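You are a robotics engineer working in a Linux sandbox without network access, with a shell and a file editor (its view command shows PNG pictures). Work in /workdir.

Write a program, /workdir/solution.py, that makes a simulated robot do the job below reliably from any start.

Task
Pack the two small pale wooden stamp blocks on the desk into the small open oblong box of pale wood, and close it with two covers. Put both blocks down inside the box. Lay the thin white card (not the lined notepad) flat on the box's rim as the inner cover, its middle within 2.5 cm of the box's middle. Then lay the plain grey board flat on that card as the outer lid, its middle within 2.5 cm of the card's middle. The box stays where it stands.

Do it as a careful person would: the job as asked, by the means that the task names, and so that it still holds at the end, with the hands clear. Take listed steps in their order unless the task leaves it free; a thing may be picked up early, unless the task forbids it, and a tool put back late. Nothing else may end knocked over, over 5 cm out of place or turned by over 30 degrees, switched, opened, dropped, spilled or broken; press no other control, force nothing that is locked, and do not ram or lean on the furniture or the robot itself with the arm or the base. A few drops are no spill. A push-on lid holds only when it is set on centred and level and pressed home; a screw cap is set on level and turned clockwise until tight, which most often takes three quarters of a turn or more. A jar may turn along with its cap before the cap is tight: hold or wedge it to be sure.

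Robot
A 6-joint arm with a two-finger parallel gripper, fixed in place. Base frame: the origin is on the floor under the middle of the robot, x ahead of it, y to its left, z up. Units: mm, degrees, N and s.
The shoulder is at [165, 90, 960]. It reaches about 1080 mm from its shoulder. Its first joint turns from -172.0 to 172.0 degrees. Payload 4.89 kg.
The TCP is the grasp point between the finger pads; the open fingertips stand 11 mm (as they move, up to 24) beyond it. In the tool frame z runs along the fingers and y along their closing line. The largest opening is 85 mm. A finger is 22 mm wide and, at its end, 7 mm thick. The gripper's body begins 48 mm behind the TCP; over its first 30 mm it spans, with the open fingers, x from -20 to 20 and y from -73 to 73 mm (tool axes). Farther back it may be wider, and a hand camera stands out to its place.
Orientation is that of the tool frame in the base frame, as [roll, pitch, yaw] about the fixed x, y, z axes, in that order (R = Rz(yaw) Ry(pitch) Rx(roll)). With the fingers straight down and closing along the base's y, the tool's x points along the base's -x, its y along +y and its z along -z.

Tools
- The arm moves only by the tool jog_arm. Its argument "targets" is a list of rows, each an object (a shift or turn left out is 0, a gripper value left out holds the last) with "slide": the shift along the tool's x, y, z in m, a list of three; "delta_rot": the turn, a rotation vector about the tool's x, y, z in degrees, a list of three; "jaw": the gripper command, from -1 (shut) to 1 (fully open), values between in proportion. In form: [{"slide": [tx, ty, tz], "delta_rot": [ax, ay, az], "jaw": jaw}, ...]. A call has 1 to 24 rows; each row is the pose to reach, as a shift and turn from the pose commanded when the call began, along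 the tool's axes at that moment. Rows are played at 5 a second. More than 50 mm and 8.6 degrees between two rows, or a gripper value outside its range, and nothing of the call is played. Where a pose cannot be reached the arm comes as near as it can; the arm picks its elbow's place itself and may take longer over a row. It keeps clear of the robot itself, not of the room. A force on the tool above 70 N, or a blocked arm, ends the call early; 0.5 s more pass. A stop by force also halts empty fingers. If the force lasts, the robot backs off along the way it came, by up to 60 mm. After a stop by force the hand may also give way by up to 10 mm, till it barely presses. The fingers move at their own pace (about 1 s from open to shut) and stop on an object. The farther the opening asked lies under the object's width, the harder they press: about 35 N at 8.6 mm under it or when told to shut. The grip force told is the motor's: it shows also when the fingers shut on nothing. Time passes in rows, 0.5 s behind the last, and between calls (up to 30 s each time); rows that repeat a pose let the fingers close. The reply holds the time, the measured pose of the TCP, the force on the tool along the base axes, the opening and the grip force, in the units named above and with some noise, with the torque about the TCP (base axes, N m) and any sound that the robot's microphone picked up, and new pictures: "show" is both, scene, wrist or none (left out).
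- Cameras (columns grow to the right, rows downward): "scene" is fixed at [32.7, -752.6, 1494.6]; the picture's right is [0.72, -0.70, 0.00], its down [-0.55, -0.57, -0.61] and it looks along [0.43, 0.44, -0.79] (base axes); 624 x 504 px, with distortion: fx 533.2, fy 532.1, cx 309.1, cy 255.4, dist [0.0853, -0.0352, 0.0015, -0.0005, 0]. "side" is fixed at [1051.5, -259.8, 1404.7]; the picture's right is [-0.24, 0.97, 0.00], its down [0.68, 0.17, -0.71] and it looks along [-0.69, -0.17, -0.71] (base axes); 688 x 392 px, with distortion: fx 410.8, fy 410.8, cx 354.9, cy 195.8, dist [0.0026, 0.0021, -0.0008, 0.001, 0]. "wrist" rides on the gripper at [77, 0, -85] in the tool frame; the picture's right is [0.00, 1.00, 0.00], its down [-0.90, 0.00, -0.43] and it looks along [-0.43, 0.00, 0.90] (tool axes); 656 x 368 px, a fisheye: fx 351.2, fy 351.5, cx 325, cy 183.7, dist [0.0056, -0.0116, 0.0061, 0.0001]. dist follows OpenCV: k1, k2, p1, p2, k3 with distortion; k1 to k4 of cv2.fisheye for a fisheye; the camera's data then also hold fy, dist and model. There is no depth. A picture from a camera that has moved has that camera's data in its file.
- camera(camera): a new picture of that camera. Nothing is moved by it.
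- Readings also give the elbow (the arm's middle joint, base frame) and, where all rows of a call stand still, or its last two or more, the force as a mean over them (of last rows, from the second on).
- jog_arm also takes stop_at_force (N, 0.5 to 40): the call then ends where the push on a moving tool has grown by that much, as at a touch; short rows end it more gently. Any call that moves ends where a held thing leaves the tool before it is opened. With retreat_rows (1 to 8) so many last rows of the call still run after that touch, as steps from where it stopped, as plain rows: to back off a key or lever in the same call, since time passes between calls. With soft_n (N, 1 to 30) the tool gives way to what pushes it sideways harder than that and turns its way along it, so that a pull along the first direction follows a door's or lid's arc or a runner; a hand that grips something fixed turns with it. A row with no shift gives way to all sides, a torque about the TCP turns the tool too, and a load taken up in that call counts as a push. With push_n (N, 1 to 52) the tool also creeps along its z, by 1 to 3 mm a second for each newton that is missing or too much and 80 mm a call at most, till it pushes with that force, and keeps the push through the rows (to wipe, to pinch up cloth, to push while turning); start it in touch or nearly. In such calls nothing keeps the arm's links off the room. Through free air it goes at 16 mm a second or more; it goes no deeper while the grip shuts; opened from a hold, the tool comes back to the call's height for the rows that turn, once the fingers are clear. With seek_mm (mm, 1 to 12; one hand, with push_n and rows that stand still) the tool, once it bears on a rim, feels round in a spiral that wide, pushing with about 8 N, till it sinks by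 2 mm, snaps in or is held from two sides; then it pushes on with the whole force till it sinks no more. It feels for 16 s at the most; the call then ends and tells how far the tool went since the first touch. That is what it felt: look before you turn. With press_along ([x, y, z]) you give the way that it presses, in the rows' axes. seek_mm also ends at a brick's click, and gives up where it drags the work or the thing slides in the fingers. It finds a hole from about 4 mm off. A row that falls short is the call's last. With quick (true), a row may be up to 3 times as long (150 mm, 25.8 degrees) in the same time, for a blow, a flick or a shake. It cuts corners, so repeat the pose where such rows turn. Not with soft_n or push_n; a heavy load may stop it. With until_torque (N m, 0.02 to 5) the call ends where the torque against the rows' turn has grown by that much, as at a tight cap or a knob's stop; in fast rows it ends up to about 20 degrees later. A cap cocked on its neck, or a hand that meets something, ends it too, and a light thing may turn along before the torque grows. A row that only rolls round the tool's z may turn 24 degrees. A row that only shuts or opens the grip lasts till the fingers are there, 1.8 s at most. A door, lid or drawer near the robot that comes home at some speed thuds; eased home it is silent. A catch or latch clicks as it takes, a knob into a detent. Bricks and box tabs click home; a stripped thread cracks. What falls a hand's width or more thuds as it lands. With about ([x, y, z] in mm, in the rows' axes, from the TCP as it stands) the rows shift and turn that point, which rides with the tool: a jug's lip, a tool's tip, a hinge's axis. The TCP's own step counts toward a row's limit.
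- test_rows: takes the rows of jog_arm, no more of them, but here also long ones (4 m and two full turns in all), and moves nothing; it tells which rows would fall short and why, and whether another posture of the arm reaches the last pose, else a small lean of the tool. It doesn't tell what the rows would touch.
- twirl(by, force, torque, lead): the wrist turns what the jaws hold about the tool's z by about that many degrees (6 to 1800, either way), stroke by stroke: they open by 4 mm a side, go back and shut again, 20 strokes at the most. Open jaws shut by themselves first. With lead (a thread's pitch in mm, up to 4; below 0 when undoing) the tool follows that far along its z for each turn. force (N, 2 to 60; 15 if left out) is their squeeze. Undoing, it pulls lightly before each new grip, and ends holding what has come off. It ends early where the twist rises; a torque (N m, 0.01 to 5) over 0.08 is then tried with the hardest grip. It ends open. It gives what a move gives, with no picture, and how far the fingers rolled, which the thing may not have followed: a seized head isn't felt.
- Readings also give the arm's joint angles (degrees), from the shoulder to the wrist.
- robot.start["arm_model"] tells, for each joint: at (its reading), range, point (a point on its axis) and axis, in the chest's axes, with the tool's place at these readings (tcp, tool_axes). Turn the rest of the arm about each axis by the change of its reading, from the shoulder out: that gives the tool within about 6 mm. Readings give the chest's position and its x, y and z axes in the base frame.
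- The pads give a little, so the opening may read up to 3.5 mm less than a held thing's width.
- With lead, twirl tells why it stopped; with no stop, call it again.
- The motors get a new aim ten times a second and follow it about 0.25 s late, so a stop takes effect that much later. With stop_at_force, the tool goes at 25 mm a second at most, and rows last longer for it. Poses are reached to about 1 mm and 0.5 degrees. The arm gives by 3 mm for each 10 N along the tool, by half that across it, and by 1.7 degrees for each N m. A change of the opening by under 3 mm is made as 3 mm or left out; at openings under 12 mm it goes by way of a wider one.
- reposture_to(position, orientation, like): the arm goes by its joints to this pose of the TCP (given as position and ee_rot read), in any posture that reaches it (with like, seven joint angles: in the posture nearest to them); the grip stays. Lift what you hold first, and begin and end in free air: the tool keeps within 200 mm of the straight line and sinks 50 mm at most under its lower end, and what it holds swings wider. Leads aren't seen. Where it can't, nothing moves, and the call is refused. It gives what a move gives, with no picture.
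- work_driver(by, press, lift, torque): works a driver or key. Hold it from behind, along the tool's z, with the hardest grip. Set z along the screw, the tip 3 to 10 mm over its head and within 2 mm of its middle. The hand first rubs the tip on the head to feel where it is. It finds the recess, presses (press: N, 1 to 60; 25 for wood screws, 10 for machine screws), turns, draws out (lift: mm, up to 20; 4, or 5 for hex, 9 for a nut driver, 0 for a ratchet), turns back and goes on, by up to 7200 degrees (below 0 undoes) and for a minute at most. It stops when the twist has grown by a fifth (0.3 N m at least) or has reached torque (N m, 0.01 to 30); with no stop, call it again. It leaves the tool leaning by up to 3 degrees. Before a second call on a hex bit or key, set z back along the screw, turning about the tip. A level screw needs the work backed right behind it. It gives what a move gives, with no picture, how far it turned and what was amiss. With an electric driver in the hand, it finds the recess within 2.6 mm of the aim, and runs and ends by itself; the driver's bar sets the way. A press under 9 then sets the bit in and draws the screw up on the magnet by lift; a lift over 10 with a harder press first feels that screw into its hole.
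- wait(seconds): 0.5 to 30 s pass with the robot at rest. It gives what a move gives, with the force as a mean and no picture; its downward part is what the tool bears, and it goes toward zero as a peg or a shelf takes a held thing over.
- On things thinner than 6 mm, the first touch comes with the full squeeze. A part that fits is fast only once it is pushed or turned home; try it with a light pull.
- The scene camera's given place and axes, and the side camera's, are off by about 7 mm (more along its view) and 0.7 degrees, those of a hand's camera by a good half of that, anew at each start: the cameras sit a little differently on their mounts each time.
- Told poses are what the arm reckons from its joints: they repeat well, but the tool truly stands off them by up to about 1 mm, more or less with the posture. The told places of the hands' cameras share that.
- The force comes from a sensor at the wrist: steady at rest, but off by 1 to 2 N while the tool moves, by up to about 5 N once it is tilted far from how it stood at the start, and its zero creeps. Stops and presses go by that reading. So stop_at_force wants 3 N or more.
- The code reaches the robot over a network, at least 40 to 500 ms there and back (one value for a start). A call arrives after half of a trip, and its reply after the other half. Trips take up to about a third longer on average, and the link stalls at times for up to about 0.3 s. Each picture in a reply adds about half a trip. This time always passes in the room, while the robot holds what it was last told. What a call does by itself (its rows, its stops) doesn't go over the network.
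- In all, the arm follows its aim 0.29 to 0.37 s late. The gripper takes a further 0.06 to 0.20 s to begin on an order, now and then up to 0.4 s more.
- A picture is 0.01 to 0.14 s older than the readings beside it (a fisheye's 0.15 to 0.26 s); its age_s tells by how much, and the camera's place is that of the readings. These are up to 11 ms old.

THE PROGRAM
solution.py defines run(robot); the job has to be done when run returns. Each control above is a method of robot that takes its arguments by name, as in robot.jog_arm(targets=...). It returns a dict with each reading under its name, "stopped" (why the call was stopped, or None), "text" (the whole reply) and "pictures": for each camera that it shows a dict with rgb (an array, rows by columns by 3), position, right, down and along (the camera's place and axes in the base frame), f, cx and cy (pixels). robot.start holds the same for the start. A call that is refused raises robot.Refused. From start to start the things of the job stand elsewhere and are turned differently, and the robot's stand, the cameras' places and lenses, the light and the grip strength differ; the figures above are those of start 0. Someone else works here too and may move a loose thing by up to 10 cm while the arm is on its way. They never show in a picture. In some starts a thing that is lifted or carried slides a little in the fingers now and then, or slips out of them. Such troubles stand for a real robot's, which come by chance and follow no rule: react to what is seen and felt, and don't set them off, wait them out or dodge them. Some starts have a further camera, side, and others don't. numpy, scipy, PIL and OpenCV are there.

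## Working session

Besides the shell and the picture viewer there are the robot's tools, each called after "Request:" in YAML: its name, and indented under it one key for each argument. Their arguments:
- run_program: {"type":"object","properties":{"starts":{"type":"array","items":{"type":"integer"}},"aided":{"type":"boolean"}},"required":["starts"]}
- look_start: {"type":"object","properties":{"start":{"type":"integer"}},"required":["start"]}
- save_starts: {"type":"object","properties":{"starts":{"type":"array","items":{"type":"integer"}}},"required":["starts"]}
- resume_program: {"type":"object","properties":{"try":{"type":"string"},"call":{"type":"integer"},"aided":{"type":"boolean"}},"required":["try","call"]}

Start 0 reads:
t: 0.0
position: [438.5, -237.4, 988.8]
ee_rot: [-179.9, 0.0, 179.9]
ft_force: [0.0, 0.0, 0.0]
ft_torque: [0.0, 0.0, 0.0]
grip_width: 85.2
gripper_force: 0.0
joint angles: [-49.5, -4.7, 0.0, 117.7, 113.0, 90.0, -49.5]
elbow: [43.0, 30.8, 1384.1]
chest position: [-0.1, 0.1, 960.3]
chest axes: [[1.0, 0.0, 0.0], [0.0, 1.0, 0.0], [0.0, 0.0, 1.0]]
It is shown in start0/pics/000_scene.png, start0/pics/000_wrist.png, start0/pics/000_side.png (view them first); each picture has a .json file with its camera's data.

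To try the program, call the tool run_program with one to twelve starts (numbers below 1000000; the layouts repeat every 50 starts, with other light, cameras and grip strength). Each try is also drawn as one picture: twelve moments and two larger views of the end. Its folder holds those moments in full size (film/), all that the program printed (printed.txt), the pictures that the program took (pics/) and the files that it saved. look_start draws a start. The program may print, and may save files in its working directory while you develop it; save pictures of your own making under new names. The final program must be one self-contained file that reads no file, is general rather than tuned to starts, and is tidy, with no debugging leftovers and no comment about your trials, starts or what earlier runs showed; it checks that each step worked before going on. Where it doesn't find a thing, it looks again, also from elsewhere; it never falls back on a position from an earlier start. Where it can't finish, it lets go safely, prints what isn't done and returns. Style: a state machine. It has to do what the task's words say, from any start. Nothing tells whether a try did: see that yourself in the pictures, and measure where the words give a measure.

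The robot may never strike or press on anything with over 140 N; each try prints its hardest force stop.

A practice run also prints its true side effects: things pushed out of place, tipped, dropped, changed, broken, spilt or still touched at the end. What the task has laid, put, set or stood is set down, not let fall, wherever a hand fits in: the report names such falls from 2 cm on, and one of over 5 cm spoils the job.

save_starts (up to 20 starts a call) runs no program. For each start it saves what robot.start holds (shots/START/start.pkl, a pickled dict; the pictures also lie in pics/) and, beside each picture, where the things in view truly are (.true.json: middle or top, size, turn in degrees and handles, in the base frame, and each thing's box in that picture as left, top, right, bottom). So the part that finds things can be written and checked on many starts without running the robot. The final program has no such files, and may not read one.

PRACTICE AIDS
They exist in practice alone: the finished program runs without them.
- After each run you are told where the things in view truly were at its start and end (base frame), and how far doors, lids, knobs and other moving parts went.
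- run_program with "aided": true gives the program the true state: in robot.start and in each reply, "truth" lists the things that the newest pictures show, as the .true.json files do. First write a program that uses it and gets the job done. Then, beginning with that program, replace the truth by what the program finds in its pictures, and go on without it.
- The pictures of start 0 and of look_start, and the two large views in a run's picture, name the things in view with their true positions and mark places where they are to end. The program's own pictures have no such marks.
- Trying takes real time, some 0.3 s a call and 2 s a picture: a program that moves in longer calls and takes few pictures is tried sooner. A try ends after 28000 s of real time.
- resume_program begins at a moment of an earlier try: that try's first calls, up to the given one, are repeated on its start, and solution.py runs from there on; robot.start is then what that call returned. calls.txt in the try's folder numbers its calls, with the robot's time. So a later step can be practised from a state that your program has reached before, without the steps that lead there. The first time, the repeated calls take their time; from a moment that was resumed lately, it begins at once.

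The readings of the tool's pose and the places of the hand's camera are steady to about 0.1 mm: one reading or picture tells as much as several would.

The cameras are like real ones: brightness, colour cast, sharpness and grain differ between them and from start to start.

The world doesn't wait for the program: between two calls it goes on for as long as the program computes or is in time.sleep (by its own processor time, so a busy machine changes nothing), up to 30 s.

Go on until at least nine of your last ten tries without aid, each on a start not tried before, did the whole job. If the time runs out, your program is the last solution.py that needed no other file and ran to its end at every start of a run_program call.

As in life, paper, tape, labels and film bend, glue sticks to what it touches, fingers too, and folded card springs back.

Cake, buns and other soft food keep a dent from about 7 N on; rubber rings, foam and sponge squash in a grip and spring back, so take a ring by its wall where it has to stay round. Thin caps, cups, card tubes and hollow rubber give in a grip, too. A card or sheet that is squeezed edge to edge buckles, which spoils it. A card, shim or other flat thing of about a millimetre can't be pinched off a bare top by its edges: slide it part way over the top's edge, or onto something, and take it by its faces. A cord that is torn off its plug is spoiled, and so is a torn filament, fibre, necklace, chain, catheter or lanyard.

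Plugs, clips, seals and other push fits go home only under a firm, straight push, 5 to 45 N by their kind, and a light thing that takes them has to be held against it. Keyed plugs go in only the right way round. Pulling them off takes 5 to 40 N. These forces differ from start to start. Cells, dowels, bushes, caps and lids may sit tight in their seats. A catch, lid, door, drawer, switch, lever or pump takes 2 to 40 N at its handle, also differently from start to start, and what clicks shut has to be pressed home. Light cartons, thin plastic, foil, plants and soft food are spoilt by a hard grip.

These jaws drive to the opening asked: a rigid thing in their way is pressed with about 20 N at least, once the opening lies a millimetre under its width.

```bash
cd /workdir; ls -laR . | head -50; cat start0/pics/*.json; nproc; free -g; python3 -c "import cv2, scipy, numpy; print(cv2.__version__, scipy.__version__, numpy.__version__)"; pip list 2>/dev/null
```

```text
.:
total 16
drwxr-xr-x  4 agent agent 4096 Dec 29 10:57 .
drwxr-xr-x 22 root  root  4096 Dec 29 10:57 ..
drwxr-xr-x  2 agent agent 4096 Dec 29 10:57 pics
drwxr-xr-x  3 agent agent 4096 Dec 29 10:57 start0

./pics:
total 8
drwxr-xr-x 2 agent agent 4096 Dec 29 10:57 .
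drwxr-xr-x 4 agent agent 4096 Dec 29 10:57 ..

./start0:
total 12
drwxr-xr-x 3 agent agent 4096 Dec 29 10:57 .
drwxr-xr-x 4 agent agent 4096 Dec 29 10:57 ..
drwxr-xr-x 2 agent agent 4096 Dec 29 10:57 pics

./start0/pics:
total 1308
drwxr-xr-x 2 agent agent   4096 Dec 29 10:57 .
drwxr-xr-x 3 agent agent   4096 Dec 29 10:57 ..
-rw-r--r-- 1 agent agent    275 Jan  1  1970 000_scene.json
-rw-r--r-- 1 agent agent 509799 Jan  1  1970 000_scene.png
-rw-r--r-- 1 agent agent    275 Jan  1  1970 000_side.json
-rw-r--r-- 1 agent agent 445520 Jan  1  1970 000_side.png
-rw-r--r-- 1 agent agent    272 Jan  1  1970 000_wrist.json
-rw-r--r-- 1 agent agent 359193 Jan  1  1970 000_wrist.png
{"position": [32.7, -752.6, 1494.6], "right": [0.7169, -0.6971, 0.0], "down": [-0.5499, -0.5656, -0.6146], "along": [0.4284, 0.4406, -0.7889], "f": 533.2, "cx": 309.1, "cy": 255.4, "fy": 532.1, "dist": [0.0853, -0.0352, 0.0015, -0.0005, 0], "model": "radial", "age_s": 0.099}{"position": [1051.5, -259.8, 1404.7], "right": [-0.2399, 0.9708, 0.0], "down": [0.6845, 0.1692, -0.7091], "along": [-0.6884, -0.1701, -0.7051], "f": 410.8, "cx": 354.9, "cy": 195.8, "fy": 410.8, "dist": [0.0026, 0.0021, -0.0008, 0.001, 0], "model": "radial", "age_s": 0.072}{"position": [361.0, -237.8, 1072.9], "right": [0.0011, 1.0, -0.0009], "down": [0.9031, -0.0006, 0.4293], "along": [0.4293, -0.0013, -0.9031], "f": 351.2, "cx": 325.0, "cy": 183.7, "fy": 351.5, "dist": [0.0056, -0.0116, 0.0061, 0.0001], "model": "fisheye", "age_s": 0.216}2
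               total        used        free      shared  buff/cache   available
Mem:               3           0           3           0           0           3
Swap:              0           0           0
4.12.0 1.16.1 2.3.5
```

View /workdir/start0/pics/000_scene.png

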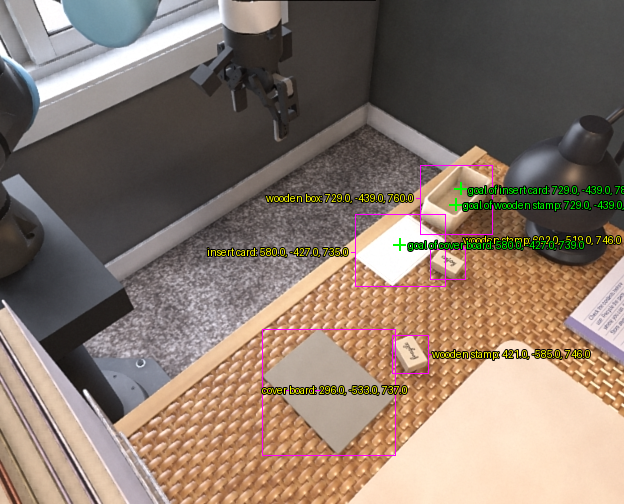

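View /workdir/start0/pics/000_wrist.png

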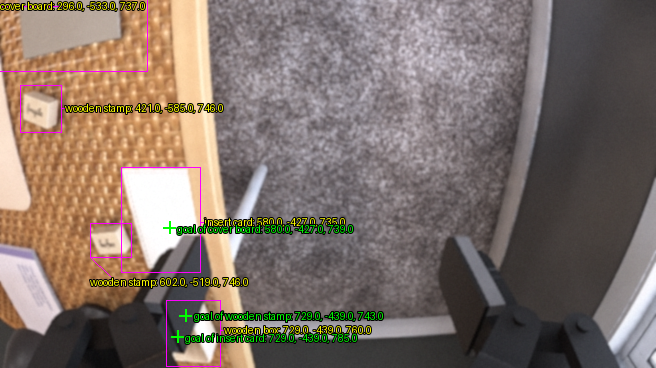

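View /workdir/start0/pics/000_side.png

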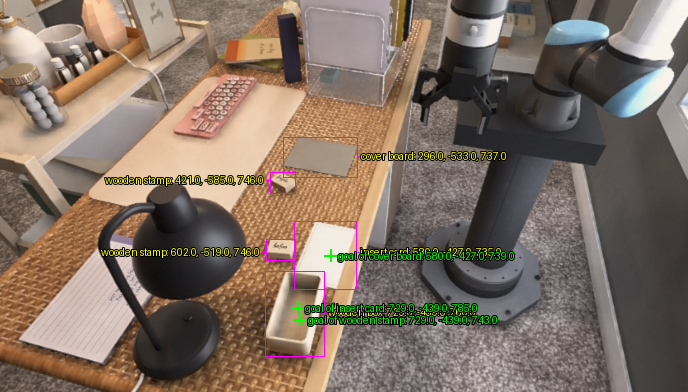

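Request:
save_starts:
  starts: [0,1,2,3,4,5,6,7,8,9,10,11,12,13,14,15,16,17,18,19]

```text
shots/0: start.pkl, pics/000_scene.true.json, pics/000_wrist.true.json, pics/000_side.true.json
shots/1: start.pkl, pics/000_scene.true.json, pics/000_wrist.true.json, pics/000_side.true.json
shots/2: start.pkl, pics/000_scene.true.json, pics/000_wrist.true.json, pics/000_side.true.json
shots/3: start.pkl, pics/000_scene.true.json, pics/000_wrist.true.json, pics/000_side.true.json
shots/4: start.pkl, pics/000_scene.true.json, pics/000_wrist.true.json, pics/000_side.true.json
shots/5: start.pkl, pics/000_scene.true.json, pics/000_wrist.true.json, pics/000_side.true.json
shots/6: start.pkl, pics/000_scene.true.json, pics/000_wrist.true.json, pics/000_side.true.json
shots/7: start.pkl, pics/000_scene.true.json, pics/000_wrist.true.json, pics/000_side.true.json
shots/8: start.pkl, pics/000_scene.true.json, pics/000_wrist.true.json, pics/000_side.true.json
shots/9: start.pkl, pics/000_scene.true.json, pics/000_wrist.true.json, pics/000_side.true.json
shots/10: start.pkl, pics/000_scene.true.json, pics/000_wrist.true.json, pics/000_side.true.json
shots/11: start.pkl, pics/000_scene.true.json, pics/000_wrist.true.json, pics/000_side.true.json
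shots/12: start.pkl, pics/000_scene.true.json, pics/000_wrist.true.json, pics/000_side.true.json
shots/13: start.pkl, pics/000_scene.true.json, pics/000_wrist.true.json, pics/000_side.true.json
shots/14: start.pkl, pics/000_scene.true.json, pics/000_wrist.true.json, pics/000_side.true.json
shots/15: start.pkl, pics/000_scene.true.json, pics/000_wrist.true.json, pics/000_side.true.json
shots/16: start.pkl, pics/000_scene.true.json, pics/000_wrist.true.json, pics/000_side.true.json
shots/17: start.pkl, pics/000_scene.true.json, pics/000_wrist.true.json, pics/000_side.true.json
shots/18: start.pkl, pics/000_scene.true.json, pics/000_wrist.true.json, pics/000_side.true.json
shots/19: start.pkl, pics/000_scene.true.json, pics/000_wrist.true.json, pics/000_side.true.json
```

```bash
cd /workdir; ls -R shots/0; cat shots/0/pics/000_scene.true.json; echo; cat shots/0/pics/000_side.true.json; echo; python3 -c "
import pickle
d=pickle.load(open('shots/0/start.pkl','rb'))
for k,v in d.items():
    if k=='pictures':
        for c,p in v.items():
            print(c,{a:(b if a!='rgb' else b.shape) for a,b in p.items()})
    else: print(k,':',v)
"
```

```text
shots/0:
pics
start.pkl

shots/0/pics:
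000_scene.json
000_scene.png
000_scene.true.json
000_side.json
000_side.png
000_side.true.json
000_wrist.json
000_wrist.png
000_wrist.true.json
{"time_s": 0.0, "things": [{"name": "wooden stamp", "centre": [421.0, -585.0, 746.0], "size": [48.0, 34.0, 23.0], "yaw": 69.0, "tilt": 0, "foot_top_z": [735.0, 758.0], "box": [392, 335, 428, 373]}, {"name": "wooden box", "centre": [729.0, -439.0, 760.0], "size": [130.0, 70.0, 50.0], "yaw": 5.0, "tilt": 0, "foot_top_z": [735.0, 785.0], "box": [420, 165, 492, 234]}, {"name": "wooden stamp", "centre": [602.0, -519.0, 746.0], "size": [48.0, 34.0, 23.0], "yaw": -82.0, "tilt": 0, "foot_top_z": [735.0, 758.0], "box": [430, 249, 465, 279]}, {"name": "insert card", "centre": [580.0, -427.0, 735.0], "size": [148.0, 105.0, 1.0], "yaw": 0.0, "tilt": 0, "foot_top_z": [735.0, 736.0], "box": [355, 214, 445, 286]}, {"name": "cane desk top", "top": [150.0, -695.0, 735.0], "size": [1440.0, 600.0], "yaw": 0.0}, {"name": "cover board", "centre": [296.0, -533.0, 737.0], "size": [120.0, 160.0, 4.0], "yaw": 0.0, "tilt": 0, "foot_top_z": [735.0, 739.0], "box": [262, 329, 395, 455]}]}
{"time_s": 0.0, "things": [{"name": "wooden stamp", "centre": [421.0, -585.0, 746.0], "size": [48.0, 34.0, 23.0], "yaw": 69.0, "tilt": 0, "foot_top_z": [735.0, 758.0], "box": [270, 172, 295, 193]}, {"name": "wooden box", "centre": [729.0, -439.0, 760.0], "size": [130.0, 70.0, 50.0], "yaw": 5.0, "tilt": 0, "foot_top_z": [735.0, 785.0], "box": [265, 271, 324, 356]}, {"name": "wooden stamp", "centre": [602.0, -519.0, 746.0], "size": [48.0, 34.0, 23.0], "yaw": -82.0, "tilt": 0, "foot_top_z": [735.0, 758.0], "box": [266, 239, 295, 260]}, {"name": "insert card", "centre": [580.0, -427.0, 735.0], "size": [148.0, 105.0, 1.0], "yaw": 0.0, "tilt": 0, "foot_top_z": [735.0, 736.0], "box":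 [294, 221, 356, 289]}, {"name": "cane desk top", "top": [150.0, -695.0, 735.0], "size": [1440.0, 600.0], "yaw": 0.0}, {"name": "cover board", "centre": [296.0, -533.0, 737.0], "size": [120.0, 160.0, 4.0], "yaw": 0.0, "tilt": 0, "foot_top_z": [735.0, 739.0], "box": [283, 137, 357, 177]}]}
stopped : None
text : t: 0.0
position: [438.5, -237.4, 988.8]
ee_rot: [-179.9, 0.0, 179.9]
ft_force: [0.0, 0.0, 0.0]
ft_torque: [0.0, 0.0, 0.0]
grip_width: 85.2
gripper_force: 0.0
joint angles: [-49.5, -4.7, 0.0, 117.7, 113.0, 90.0, -49.5]
elbow: [43.0, 30.8, 1384.1]
chest position: [-0.1, 0.1, 960.3]
chest axes: [[1.0, 0.0, 0.0], [0.0, 1.0, 0.0], [0.0, 0.0, 1.0]]
t : 0.0
position : [438.5, -237.4, 988.8]
ee_rot : [-179.9, 0.0, 179.9]
ft_force : [0.0, 0.0, 0.0]
ft_torque : [0.0, 0.0, 0.0]
grip_width : 85.2
gripper_force : 0.0
joint angles : [-49.5, -4.7, 0.0, 117.7, 113.0, 90.0, -49.5]
elbow : [43.0, 30.8, 1384.1]
chest position : [-0.1, 0.1, 960.3]
chest axes : [[1.0, 0.0, 0.0], [0.0, 1.0, 0.0], [0.0, 0.0, 1.0]]
scene {'position': array([  32.7, -752.6, 1494.6]), 'right': array([ 0.7169, -0.6971,  0.    ]), 'down': array([-0.5499, -0.5656, -0.6146]), 'along': array([ 0.4284,  0.4406, -0.7889]), 'f': 533.2, 'cx': 309.1, 'cy': 255.4, 'fy': 532.1, 'dist': array([ 0.0853, -0.0352,  0.0015, -0.0005,  0.    ]), 'model': 'radial', 'age_s': 0.099, 'rgb': (504, 624, 3)}
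wrist {'position': array([ 361. , -237.8, 1072.9]), 'right': array([ 1.1e-03,  1.0e+00, -9.0e-04]), 'down': array([ 9.031e-01, -6.000e-04,  4.293e-01]), 'along': array([ 0.4293, -0.0013, -0.9031]), 'f': 351.2, 'cx': 325.0, 'cy': 183.7, 'fy': 351.5, 'dist': array([ 0.0056, -0.0116,  0.0061,  0.0001]), 'model': 'fisheye', 'age_s': 0.216, 'rgb': (368, 656, 3)}
side {'position': array([1051.5, -259.8, 1404.7]), 'right': array([-0.2399,  0.9708,  0.    ]), 'down': array([ 0.6845,  0.1692, -0.7091]), 'along': array([-0.6884, -0.1701, -0.7051]), 'f': 410.8, 'cx': 354.9, 'cy': 195.8, 'fy': 410.8, 'dist': array([ 0.0026,  0.0021, -0.0008,  0.001 ,  0.    ]), 'model': 'radial', 'age_s': 0.072, 'rgb': (392, 688, 3)}
arm_model : {'at': [-49.54, -4.72, 0.0, 117.68, 113.0, 90.04, -49.48], 'range': [[-170.0, 170.0], [-95.0, 112.0], [0.0, 0.0], [2.0, 164.0], [-66.0, 273.0], [-170.0, 170.0], [-175.0, 175.0]], 'point': [[60.0, 0.0, 0.0], [165.0, 89.5, 0.0], [165.0, 89.5, 0.0], [42.7, 31.1, 423.6], [276.9, -243.5, 270.7], [373.5, -161.1, 270.7], [438.4, -237.3, 170.7]], 'axis': [[0.0, 0.0, 1.0], [0.7609, 0.6489, 0.0], [0.0, 0.0, 0.0], [0.7609, 0.6489, 0.0], [-0.7609, -0.6489, 0.0], [-0.6489, 0.7609, -0.0007], [-0.0001, -0.0009, -1.0]], 'slides': [False, False, False, False, False, False, False], 'tcp': [438.4, -237.4, 28.7], 'tool_axes': [[-1.0, 0.0011, 0.0001], [0.0011, 1.0, -0.0009], [-0.0001, -0.0009, -1.0]]}
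```

```bash
cd /workdir; cat > tr.py <<'EOF'
import json,pickle,sys,glob,os
import numpy as np
def truth(s):
    out=[]
    for c in ['scene','side','wrist']:
        f=f'shots/{s}/pics/000_{c}.true.json'
        if os.path.exists(f):
            for t in json.load(open(f))['things']:
                if not any(o['name']==t['name'] and o.get('centre')==t.get('centre') for o in out): out.append(t)
    return out
if __name__=='__main__':
  for s in sorted(int(x) for x in os.listdir('shots')):
    d=pickle.load(open(f'shots/{s}/start.pkl','rb'))
    print(s,d['position'],d['ee_rot'],d['chest position'],d['arm_model']['point'][1],[k for k in d if k in('scene','side','wrist')], d['scene']['position'],d['joint angles'])
    for t in sorted(truth(s),key=lambda t:t['name']):
        print('    ',t['name'],t.get('centre',t.get('top')),t['size'],t['yaw'])
EOF
python3 tr.py
```

```text
Traceback (most recent call last):
  File "/workdir/tr.py", line 14, in <module>
    print(s,d['position'],d['ee_rot'],d['chest position'],d['arm_model']['point'][1],[k for k in d if k in('scene','side','wrist')], d['scene']['position'],d['joint angles'])
                                                                                                                                     ~^^^^^^^^^
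KeyError: 'scene'
```

```bash
cd /workdir; cat > mont.py <<'EOF'
import sys,cv2,numpy as np
def mont(files,out,cols=3,w=620,labels=None):
    ims=[]
    for i,f in enumerate(files):
        im=cv2.imread(f) if isinstance(f,str) else f
        h=int(im.shape[0]*w/im.shape[1]); im=cv2.resize(im,(w,h),interpolation=cv2.INTER_AREA if w<im.shape[1] else cv2.INTER_CUBIC)
        lab=labels[i] if labels else (f[-28:] if isinstance(f,str) else str(i))
        cv2.putText(im,lab,(4,16),0,0.5,(0,255,255),1)
        ims.append(im)
    H=max(i.shape[0] for i in ims)
    ims=[np.pad(i,((0,H-i.shape[0]),(0,0),(0,0))) for i in ims]
    while len(ims)%cols: ims.append(np.zeros_like(ims[0]))
    cv2.imwrite(out,np.vstack([np.hstack(ims[i:i+cols]) for i in range(0,len(ims),cols)]))
if __name__=='__main__':
    mont(sys.argv[4:],sys.argv[1],int(sys.argv[2]),int(sys.argv[3]))
EOF
mkdir -p v; python3 mont.py v/a.png 3 620 shots/{0,1,2,3,4,5,6,7,8}/pics/000_scene.png; python3 mont.py v/b.png 3 620 shots/{9,10,11,12,13,14,15,16,17}/pics/000_scene.png
```

```text
(no output)
```

```bash
cd /workdir; sed -i "s/\[k for k in d if k in('scene','side','wrist')\], d\['scene'\]/list(d['pictures']), d['pictures']['scene']/" tr.py; python3 tr.py
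```

```text
0 [438.5, -237.4, 988.8] [-179.9, 0.0, 179.9] [-0.1, 0.1, 960.3] [165.0, 89.5, 0.0] ['scene', 'wrist', 'side'] [  32.7 -752.6 1494.6] [-49.5, -4.7, 0.0, 117.7, 113.0, 90.0, -49.5]
     cane desk top [150.0, -695.0, 735.0] [1440.0, 600.0] 0.0
     cover board [296.0, -533.0, 737.0] [120.0, 160.0, 4.0] 0.0
     insert card [580.0, -427.0, 735.0] [148.0, 105.0, 1.0] 0.0
     wooden box [729.0, -439.0, 760.0] [130.0, 70.0, 50.0] 5.0
     wooden stamp [421.0, -585.0, 746.0] [48.0, 34.0, 23.0] 69.0
     wooden stamp [602.0, -519.0, 746.0] [48.0, 34.0, 23.0] -82.0
1 [198.0, -468.2, 1026.8] [-179.9, 0.0, -180.0] [0.0, -0.0, 960.1] [198.0, 1.2, 0.0] ['scene', 'wrist', 'side'] [ 981.2 -111.3 1469.9] [-89.5, -0.7, 0.0, 107.9, 107.3, 90.0, -89.5]
     cane desk top [50.0, -695.0, 735.0] [1440.0, 600.0] 0.0
     cover board [218.0, -432.0, 737.0] [120.0, 160.0, 4.0] 0.0
     file folder [-82.0, -544.0, 987.0] [14.0, 235.0, 300.0] -3.0
     file folder [-98.0, -549.0, 984.0] [12.0, 225.0, 295.0] -3.0
     insert card [403.0, -480.0, 735.0] [148.0, 105.0, 1.0] 0.0
     journal [-146.0, -559.0, 962.0] [16.0, 200.0, 250.0] -3.0
     planner [-172.0, -557.0, 959.0] [18.0, 200.0, 245.0] -3.0
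     sketchbook [-130.0, -559.0, 962.0] [12.0, 200.0, 250.0] -3.0
     spiral notebook [-114.0, -553.0, 977.0] [16.0, 215.0, 280.0] -3.0
     wooden box [738.0, -441.0, 760.0] [130.0, 70.0, 50.0] 5.0
     wooden stamp [311.0, -586.0, 746.0] [48.0, 34.0, 23.0] -11.0
     wooden stamp [200.0, -543.0, 746.0] [48.0, 34.0, 23.0] -1.0
2 [148.5, -449.6, 936.4] [179.9, 0.0, -180.0] [0.2, 0.0, 960.0] [197.3, -14.0, 0.0] ['scene', 'wrist', 'side'] [1292.8  -45.5 1534.6] [-95.8, 0.8, 0.0, 121.0, 121.6, 90.0, -95.9]
     acrylic file sorter [-115.0, -585.0, 862.0] [300.0, 230.0, 255.0] -3.0Traceback (most recent call last):
  File "/workdir/tr.py", line 16, in <module>
    print('    ',t['name'],t.get('centre',t.get('top')),t['size'],t['yaw'])
                                                        ~^^^^^^^^
KeyError: 'size'
```

View /workdir/v/a.png

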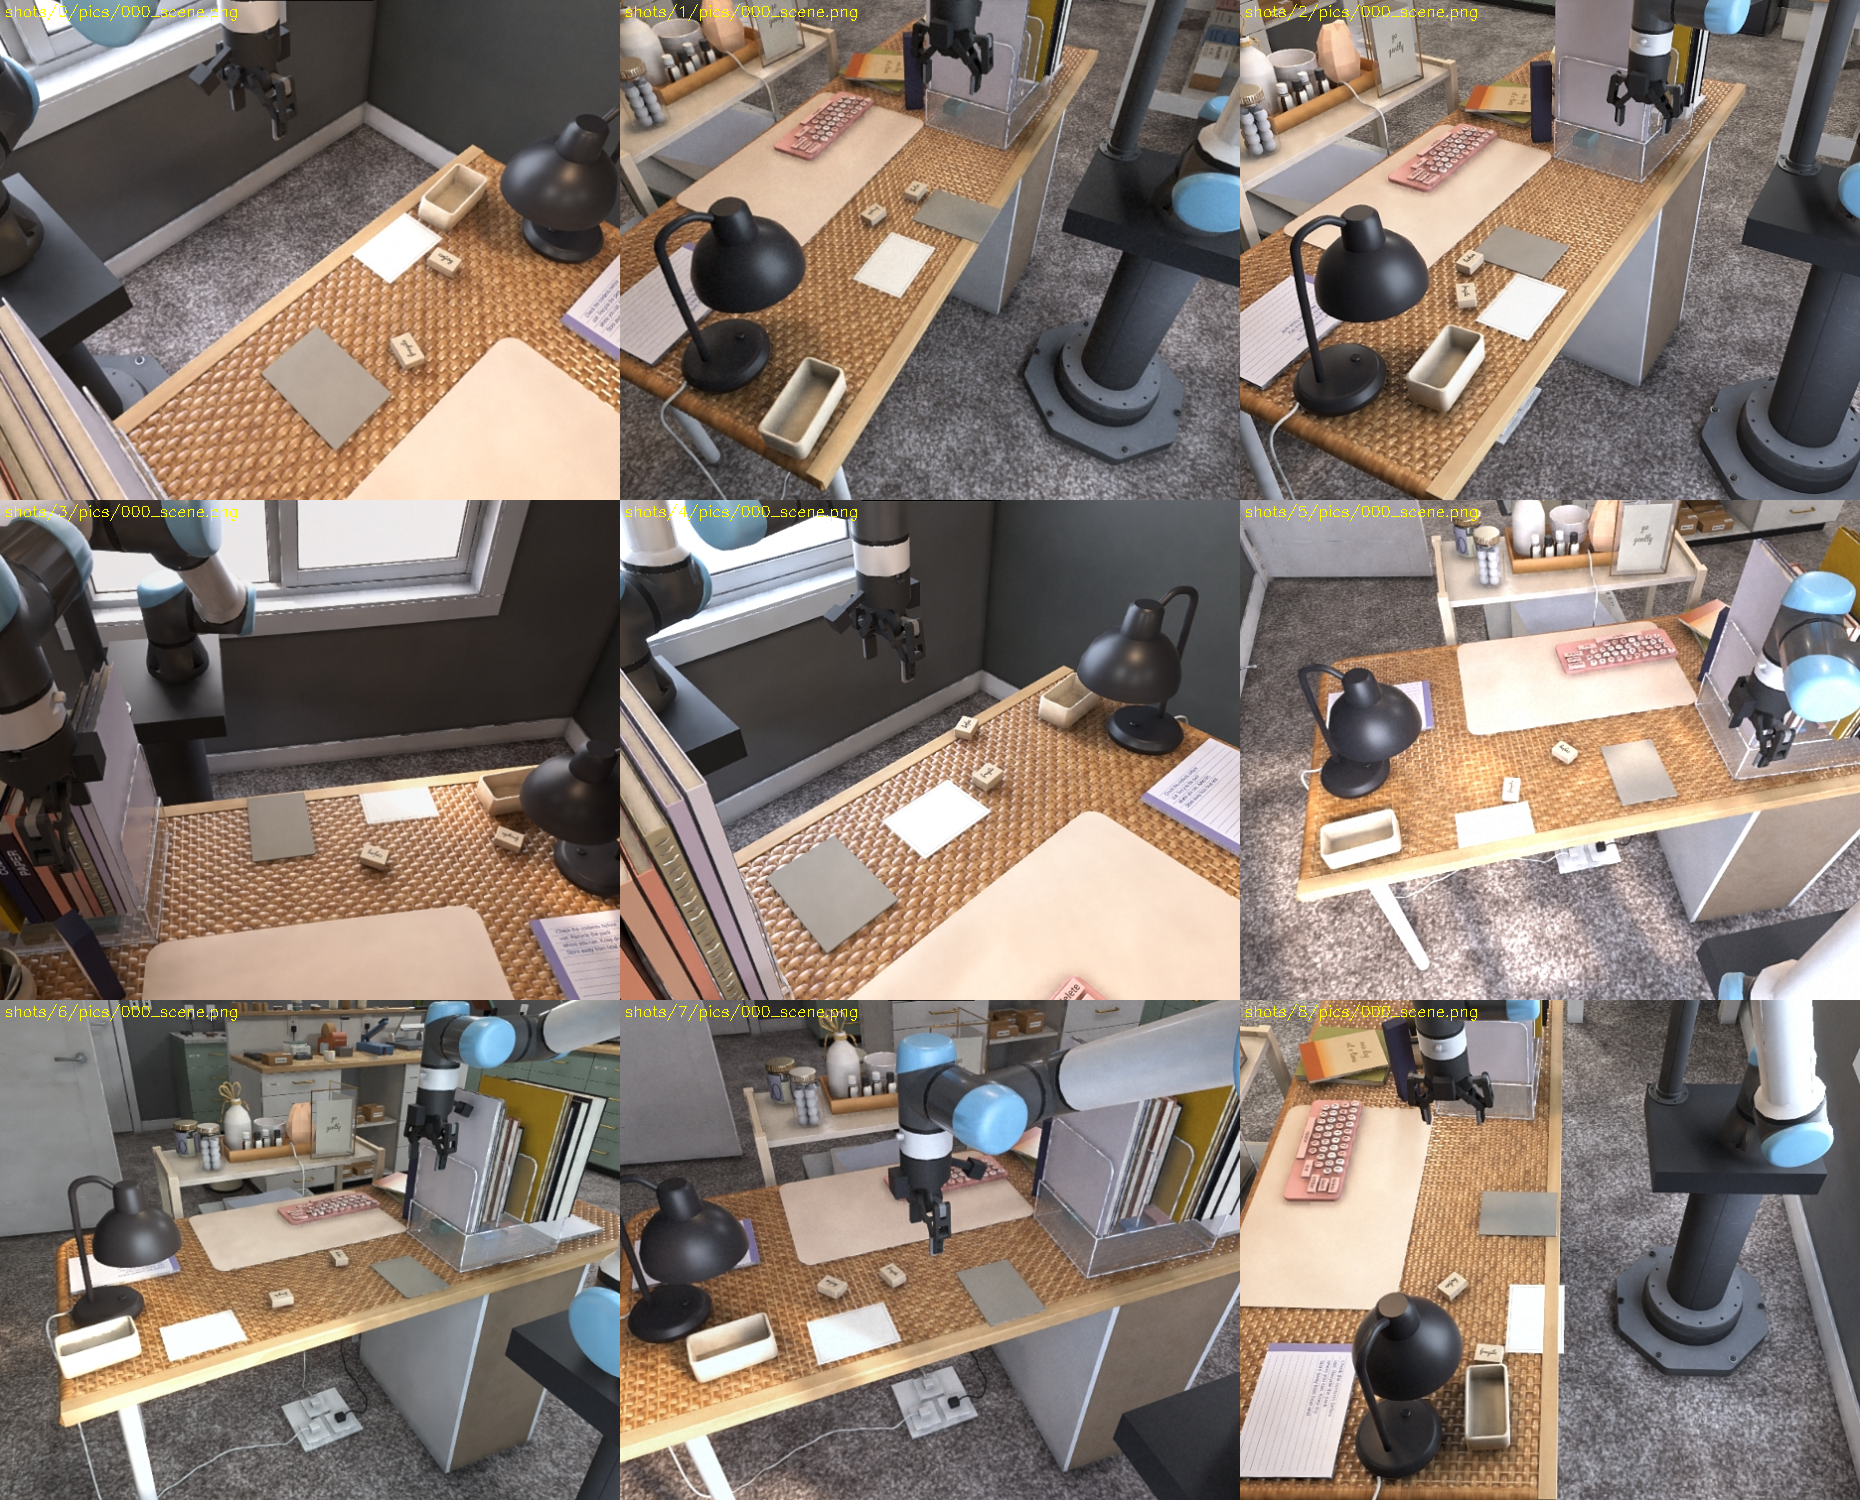

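View /workdir/v/b.png

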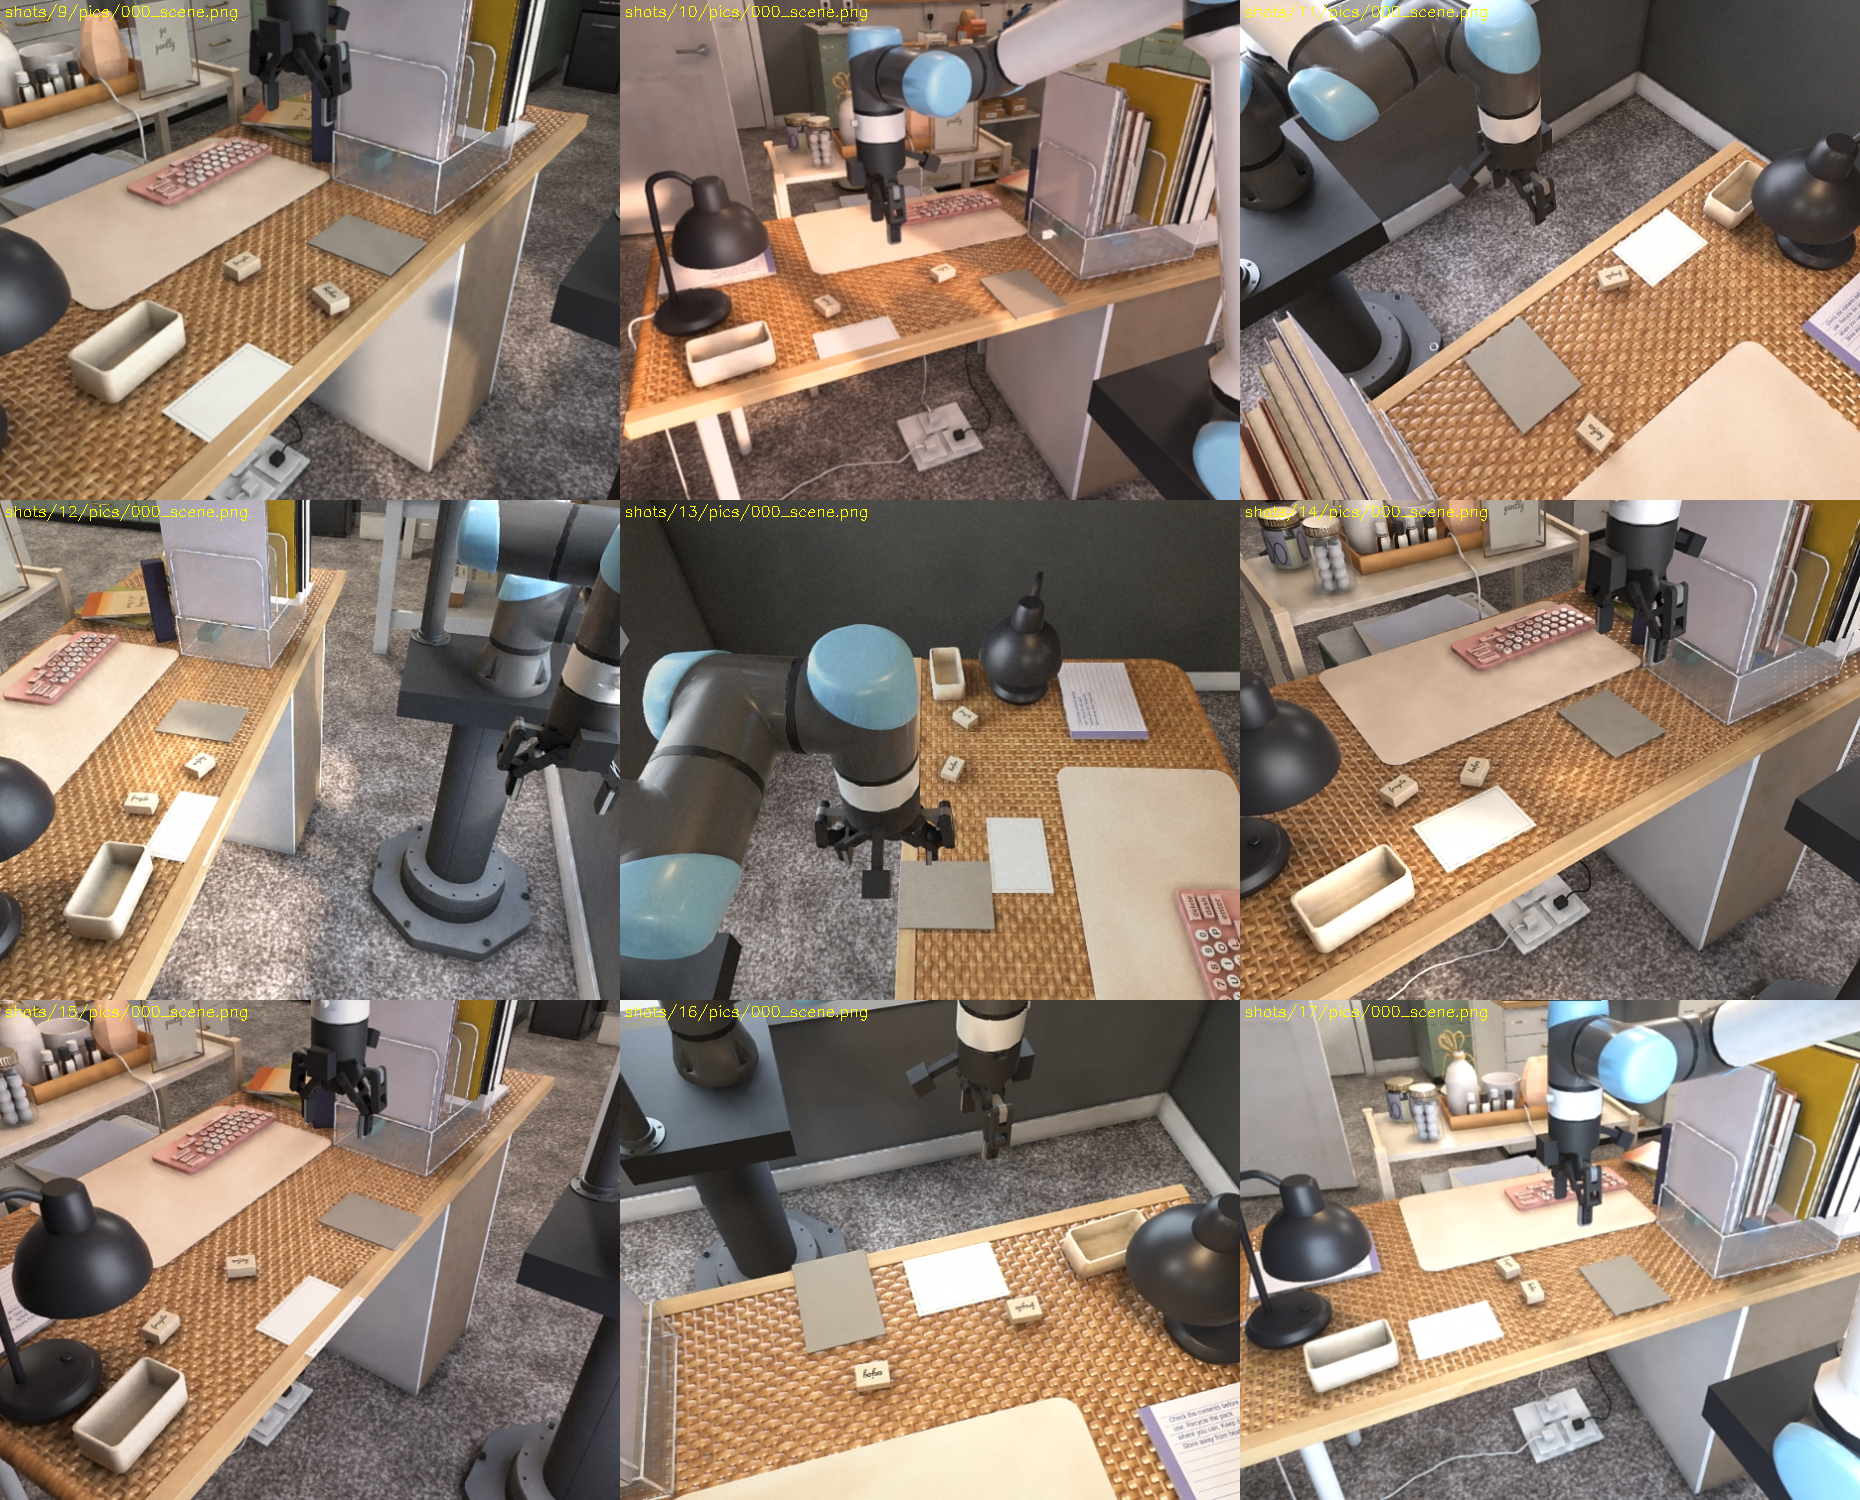

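```bash
cd /workdir; cat > tr.py <<'EOF'
import json,pickle,sys,glob,os
import numpy as np
def truth(s):
    out=[]
    for c in ['scene','side','wrist']:
        f=f'shots/{s}/pics/000_{c}.true.json'
        if os.path.exists(f):
            for t in json.load(open(f))['things']:
                if not any(o['name']==t['name'] and o.get('centre')==t.get('centre') for o in out): out.append(t)
    return out
if __name__=='__main__':
  seen={}
  for s in sorted(int(x) for x in os.listdir('shots')):
    d=pickle.load(open(f'shots/{s}/start.pkl','rb'))
    T=truth(s)
    g=lambda n:[[int(v) for v in t.get('centre',t.get('top'))[:2]]+[int(t['yaw'])] for t in T if t['name']==n]
    print(s,'tcp',[int(v) for v in d['position']],int(d['ee_rot'][2]),'ch',int(d['chest position'][2]),'side' if 'side' in d['pictures'] else '-','desk',*g('cane desk top'),'box',*g('wooden box'),'card',*g('insert card'),'board',*g('cover board'),'st',*g('wooden stamp'))
    for t in T:
        seen.setdefault(t['name'],(s,t))
  for k,v in seen.items(): print(v)
EOF
python3 tr.py
```

```text
0 tcp [438, -237, 988] 179 ch 960 side desk [150, -695, 0] box [729, -439, 5] card [580, -427, 0] board [296, -533, 0] st [421, -585, 69] [602, -519, -82]
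1 tcp [198, -468, 1026] -180 ch 960 side desk [50, -695, 0] box [738, -441, 5] card [403, -480, 0] board [218, -432, 0] st [311, -586, -11] [200, -543, -1]
2 tcp [148, -449, 936] -180 ch 960 side desk [150, -745, 0] box [731, -528, 5] card [528, -510, 0] board [393, -593, 0] st [565, -605, 39] [481, -652, 0]
3 tcp [14, -775, 1124] -180 ch 960 side desk [150, -745, 0] box [733, -498, 5] card [502, -468, 0] board [255, -498, 0] st [680, -604, 143] [420, -607, 150]
4 tcp [343, -422, 953] 179 ch 960 side desk [100, -745, 0] box [722, -527, 5] card [318, -565, 0] board [109, -567, 0] st [439, -564, 5] [512, -440, -156]
5 tcp [5, -474, 937] -180 ch 960 side desk [50, -795, 0] box [695, -537, 5] card [450, -516, 0] board [130, -595, 0] st [404, -596, -105] [273, -670, -52]
6 tcp [126, -551, 1007] -180 ch 960 side desk [150, -745, 0] box [841, -527, 5] card [659, -512, 0] board [161, -517, 0] st [480, -542, -5] [282, -644, -97]
7 tcp [334, -540, 939] 180 ch 960 side desk [100, -795, 0] box [667, -577, 5] card [468, -558, 0] board [172, -558, 0] st [357, -665, 106] [478, -675, 130]
8 tcp [212, -608, 981] 180 ch 960 side desk [50, -745, 0] box [670, -529, 5] card [482, -455, 0] board [229, -499, 0] st [569, -535, 84] [423, -616, 141]
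9 tcp [266, -563, 994] 179 ch 960 side desk [100, -745, 0] box [558, -606, 5] card [517, -464, 0] board [141, -524, 0] st [326, -631, 175] [312, -476, -110]
10 tcp [378, -511, 961] -180 ch 960 side desk [50, -795, 0] box [653, -539, 5] card [442, -513, 0] board [82, -534, 0] st [473, -629, -71] [211, -654, -165]
11 tcp [306, -439, 957] 180 ch 960 side desk [100, -795, 0] box [728, -573, 5] card [541, -550, 0] board [191, -578, 0] st [421, -549, 158] [212, -728, -82]
12 tcp [609, -8, 967] 180 ch 960 side desk [150, -795, 0] box [717, -560, 5] card [558, -511, 0] board [274, -604, 0] st [539, -607, 98] [423, -549, 162]
13 tcp [168, -466, 1040] -180 ch 960 side desk [100, -795, 0] box [775, -551, 5] card [326, -673, 0] board [249, -541, 0] st [648, -590, -134] [507, -560, 156]
14 tcp [328, -402, 1019] -180 ch 960 side desk [150, -695, 0] box [714, -450, 5] card [523, -485, 0] board [199, -557, 0] st [583, -605, -164] [468, -574, 41]
15 tcp [270, -498, 987] 180 ch 960 side desk [50, -745, 0] box [699, -523, 5] card [408, -451, 0] board [139, -496, 0] st [564, -612, -174] [389, -603, 132]
16 tcp [417, -457, 971] -179 ch 959 side desk [50, -795, 0] box [619, -562, 5] card [368, -544, 0] board [179, -533, 0] st [449, -633, 176] [205, -676, 174]
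17 tcp [252, -487, 970] 180 ch 959 side desk [50, -745, 0] box [622, -517, 5] card [452, -538, 0] board [114, -536, 0] st [310, -659, 99] [294, -568, -93]
18 tcp [519, -325, 985] 179 ch 959 side desk [100, -745, 0] box [610, -527, 5] card [414, -469, 0] board [274, -533, 0] st [558, -846, 90] [357, -656, -130]
19 tcp [255, -519, 1044] 180 ch 960 side desk [100, -695, 0] box [751, -466, 5] card [463, -445, 0] board [251, -443, 0] st [597, -481, 89] [270, -606, 98]
(0, {'name': 'wooden stamp', 'centre': [421.0, -585.0, 746.0], 'size': [48.0, 34.0, 23.0], 'yaw': 69.0, 'tilt': 0, 'foot_top_z': [735.0, 758.0], 'box': [392, 335, 428, 373]})
(0, {'name': 'wooden box', 'centre': [729.0, -439.0, 760.0], 'size': [130.0, 70.0, 50.0], 'yaw': 5.0, 'tilt': 0, 'foot_top_z': [735.0, 785.0], 'box': [420, 165, 492, 234]})
(0, {'name': 'insert card', 'centre': [580.0, -427.0, 735.0], 'size': [148.0, 105.0, 1.0], 'yaw': 0.0, 'tilt': 0, 'foot_top_z': [735.0, 736.0], 'box': [355, 214, 445, 286]})
(0, {'name': 'cane desk top', 'top': [150.0, -695.0, 735.0], 'size': [1440.0, 600.0], 'yaw': 0.0})
(0, {'name': 'cover board', 'centre': [296.0, -533.0, 737.0], 'size': [120.0, 160.0, 4.0], 'yaw': 0.0, 'tilt': 0, 'foot_top_z': [735.0, 739.0], 'box': [262, 329, 395, 455]})
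(1, {'name': 'file folder', 'centre': [-82.0, -544.0, 987.0], 'size': [14.0, 235.0, 300.0], 'yaw': -3.0, 'tilt': 0, 'foot_top_z': [837.0, 1137.0], 'box': [308, -1, 412, 113]})
(1, {'name': 'spiral notebook', 'centre': [-114.0, -553.0, 977.0], 'size': [16.0, 215.0, 280.0], 'yaw': -3.0, 'tilt': 0, 'foot_top_z': [837.0, 1117.0]})
(1, {'name': 'sketchbook', 'centre': [-130.0, -559.0, 962.0], 'size': [12.0, 200.0, 250.0], 'yaw': -3.0, 'tilt': 0, 'foot_top_z': [837.0, 1087.0]})
(1, {'name': 'journal', 'centre': [-146.0, -559.0, 962.0], 'size': [16.0, 200.0, 250.0], 'yaw': -3.0, 'tilt': 0, 'foot_top_z': [837.0, 1087.0]})
(1, {'name': 'planner', 'centre': [-172.0, -557.0, 959.0], 'size': [18.0, 200.0, 245.0], 'yaw': -3.0, 'tilt': 0, 'foot_top_z': [837.0, 1082.0]})
(2, {'name': 'acrylic file sorter', 'centre': [-115.0, -585.0, 862.0], 'size': [300.0, 230.0, 255.0], 'yaw': -3.0, 'tilt': 0, 'foot_top_z': [735.0, 990.0], 'box': [316, 47, 459, 185]})
(2, {'name': 'acrylic file sorter drawer', 'centre': [-115.0, -590.0, 764.0], 'handles': [[-122.0, -712.0, 785.0]], 'moves': 'slides', 'axis': [-0.05, -1.0, 0.0], 'now': 0.0, 'shut_open': [0.0, 150.0], 'box': [319, 107, 449, 179]})
(2, {'name': 'small box', 'centre': [-61.0, -666.0, 758.0], 'size': [60.0, 42.0, 28.0], 'yaw': -2.0, 'tilt': 0, 'foot_top_z': [744.0, 772.0], 'box': [335, 127, 362, 150]})
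(2, {'name': 'ring binder', 'centre': [-196.0, -586.0, 977.0], 'size': [26.0, 270.0, 280.0], 'yaw': -3.0, 'tilt': 0, 'foot_top_z': [837.0, 1117.0], 'box': [448, 29, 467, 108]})
(3, {'name': 'book', 'centre': [-96.0, -621.0, 942.0], 'size': [24.0, 170.0, 210.0], 'yaw': -3.0, 'tilt': 0, 'foot_top_z': [837.0, 1047.0], 'box': [-10, 288, 65, 427]})
(3, {'name': 'padded envelope', 'centre': [-160.0, -588.0, 984.0], 'size': [14.0, 245.0, 295.0], 'yaw': -3.0, 'tilt': 0, 'foot_top_z': [837.0, 1132.0], 'box': [-17, 399, 11, 436]})
(4, {'name': 'desk lamp shade', 'centre': [686.0, -644.0, 923.0], 'handles': [[686.0, -644.0, 990.0]], 'moves': 'turns', 'axis': [0.31, 0.95, 0.0], 'pivot': [708.0, -651.0, 1007.0], 'now': -0.0, 'shut_open': [0.0, 50.0], 'box': [460, 99, 566, 206]})
(8, {'name': 'keyboard delete key', 'centre': [176.0, -889.0, 754.0], 'handles': [[176.0, -889.0, 757.0]], 'moves': 'slides', 'axis': [0.0, 0.0, -1.0], 'now': -0.0, 'shut_open': [0.0, 2.0], 'box': [88, 178, 101, 196]})
(8, {'name': 'desk mat', 'centre': [190.0, -885.0, 736.0], 'size': [560.0, 340.0, 3.0], 'yaw': -1.0, 'tilt': 0, 'foot_top_z': [735.0, 738.0], 'box': [-13, 105, 195, 314]})
(8, {'name': 'keyboard zero key', 'centre': [131.0, -890.0, 754.0], 'handles': [[131.0, -890.0, 757.0]], 'moves': 'slides', 'axis': [0.0, 0.0, -1.0], 'now': -0.0, 'shut_open': [0.0, 2.0], 'box': [95, 167, 104, 175]})
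(8, {'name': 'keyboard nine key', 'centre': [107.0, -890.0, 754.0], 'handles': [[107.0, -890.0, 757.0]], 'moves': 'slides', 'axis': [0.0, 0.0, -1.0], 'now': -0.0, 'shut_open': [0.0, 2.0], 'box': [96, 160, 105, 167]})
(8, {'name': 'keyboard dash key', 'centre': [177.0, -910.0, 754.0], 'handles': [[177.0, -910.0, 757.0]], 'moves': 'slides', 'axis': [0.0, 0.0, -1.0], 'now': -0.0, 'shut_open': [0.0, 2.0], 'box': [78, 180, 90, 194]})
(8, {'name': 'keyboard eight key', 'centre': [84.0, -890.0, 754.0], 'handles': [[84.0, -890.0, 757.0]], 'moves': 'slides', 'axis': [0.0, 0.0, -1.0], 'now': -0.0, 'shut_open': [0.0, 2.0], 'box': [99, 152, 108, 159]})
(10, {'name': 'desk lamp button', 'centre': [686.0, -711.0, 767.0], 'handles': [[686.0, -711.0, 770.0]], 'moves': 'slides', 'axis': [0.0, 0.0, -1.0], 'now': -0.0, 'shut_open': [0.0, 2.0], 'box': [83, 300, 92, 307]})
(10, {'name': 'desk lamp', 'centre': [715.0, -720.0, 885.0], 'size': [140.0, 140.0, 300.0], 'yaw': -108.0, 'tilt': 0, 'foot_top_z': [735.0, 1035.0], 'box': [25, 172, 113, 340]})
```

Request:
save_starts:
  starts: [20,21,22,23,24,25,26,27,28,29,30,31,32,33,34,35,36,37,38,39]

```text
shots/20: start.pkl, pics/000_scene.true.json, pics/000_wrist.true.json, pics/000_side.true.json
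shots/21: start.pkl, pics/000_scene.true.json, pics/000_wrist.true.json, pics/000_side.true.json
shots/22: start.pkl, pics/000_scene.true.json, pics/000_wrist.true.json, pics/000_side.true.json
shots/23: start.pkl, pics/000_scene.true.json, pics/000_wrist.true.json, pics/000_side.true.json
shots/24: start.pkl, pics/000_scene.true.json, pics/000_wrist.true.json, pics/000_side.true.json
shots/25: start.pkl, pics/000_scene.true.json, pics/000_wrist.true.json, pics/000_side.true.json
shots/26: start.pkl, pics/000_scene.true.json, pics/000_wrist.true.json, pics/000_side.true.json
shots/27: start.pkl, pics/000_scene.true.json, pics/000_wrist.true.json, pics/000_side.true.json
shots/28: start.pkl, pics/000_scene.true.json, pics/000_wrist.true.json, pics/000_side.true.json
shots/29: start.pkl, pics/000_scene.true.json, pics/000_wrist.true.json, pics/000_side.true.json
shots/30: start.pkl, pics/000_scene.true.json, pics/000_wrist.true.json, pics/000_side.true.json
shots/31: start.pkl, pics/000_scene.true.json, pics/000_wrist.true.json, pics/000_side.true.json
shots/32: start.pkl, pics/000_scene.true.json, pics/000_wrist.true.json, pics/000_side.true.json
shots/33: start.pkl, pics/000_scene.true.json, pics/000_wrist.true.json, pics/000_side.true.json
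shots/34: start.pkl, pics/000_scene.true.json, pics/000_wrist.true.json, pics/000_side.true.json
shots/35: start.pkl, pics/000_scene.true.json, pics/000_wrist.true.json, pics/000_side.true.json
shots/36: start.pkl, pics/000_scene.true.json, pics/000_wrist.true.json, pics/000_side.true.json
shots/37: start.pkl, pics/000_scene.true.json, pics/000_wrist.true.json, pics/000_side.true.json
shots/38: start.pkl, pics/000_scene.true.json, pics/000_wrist.true.json, pics/000_side.true.json
shots/39: start.pkl, pics/000_scene.true.json, pics/000_wrist.true.json, pics/000_side.true.json
```

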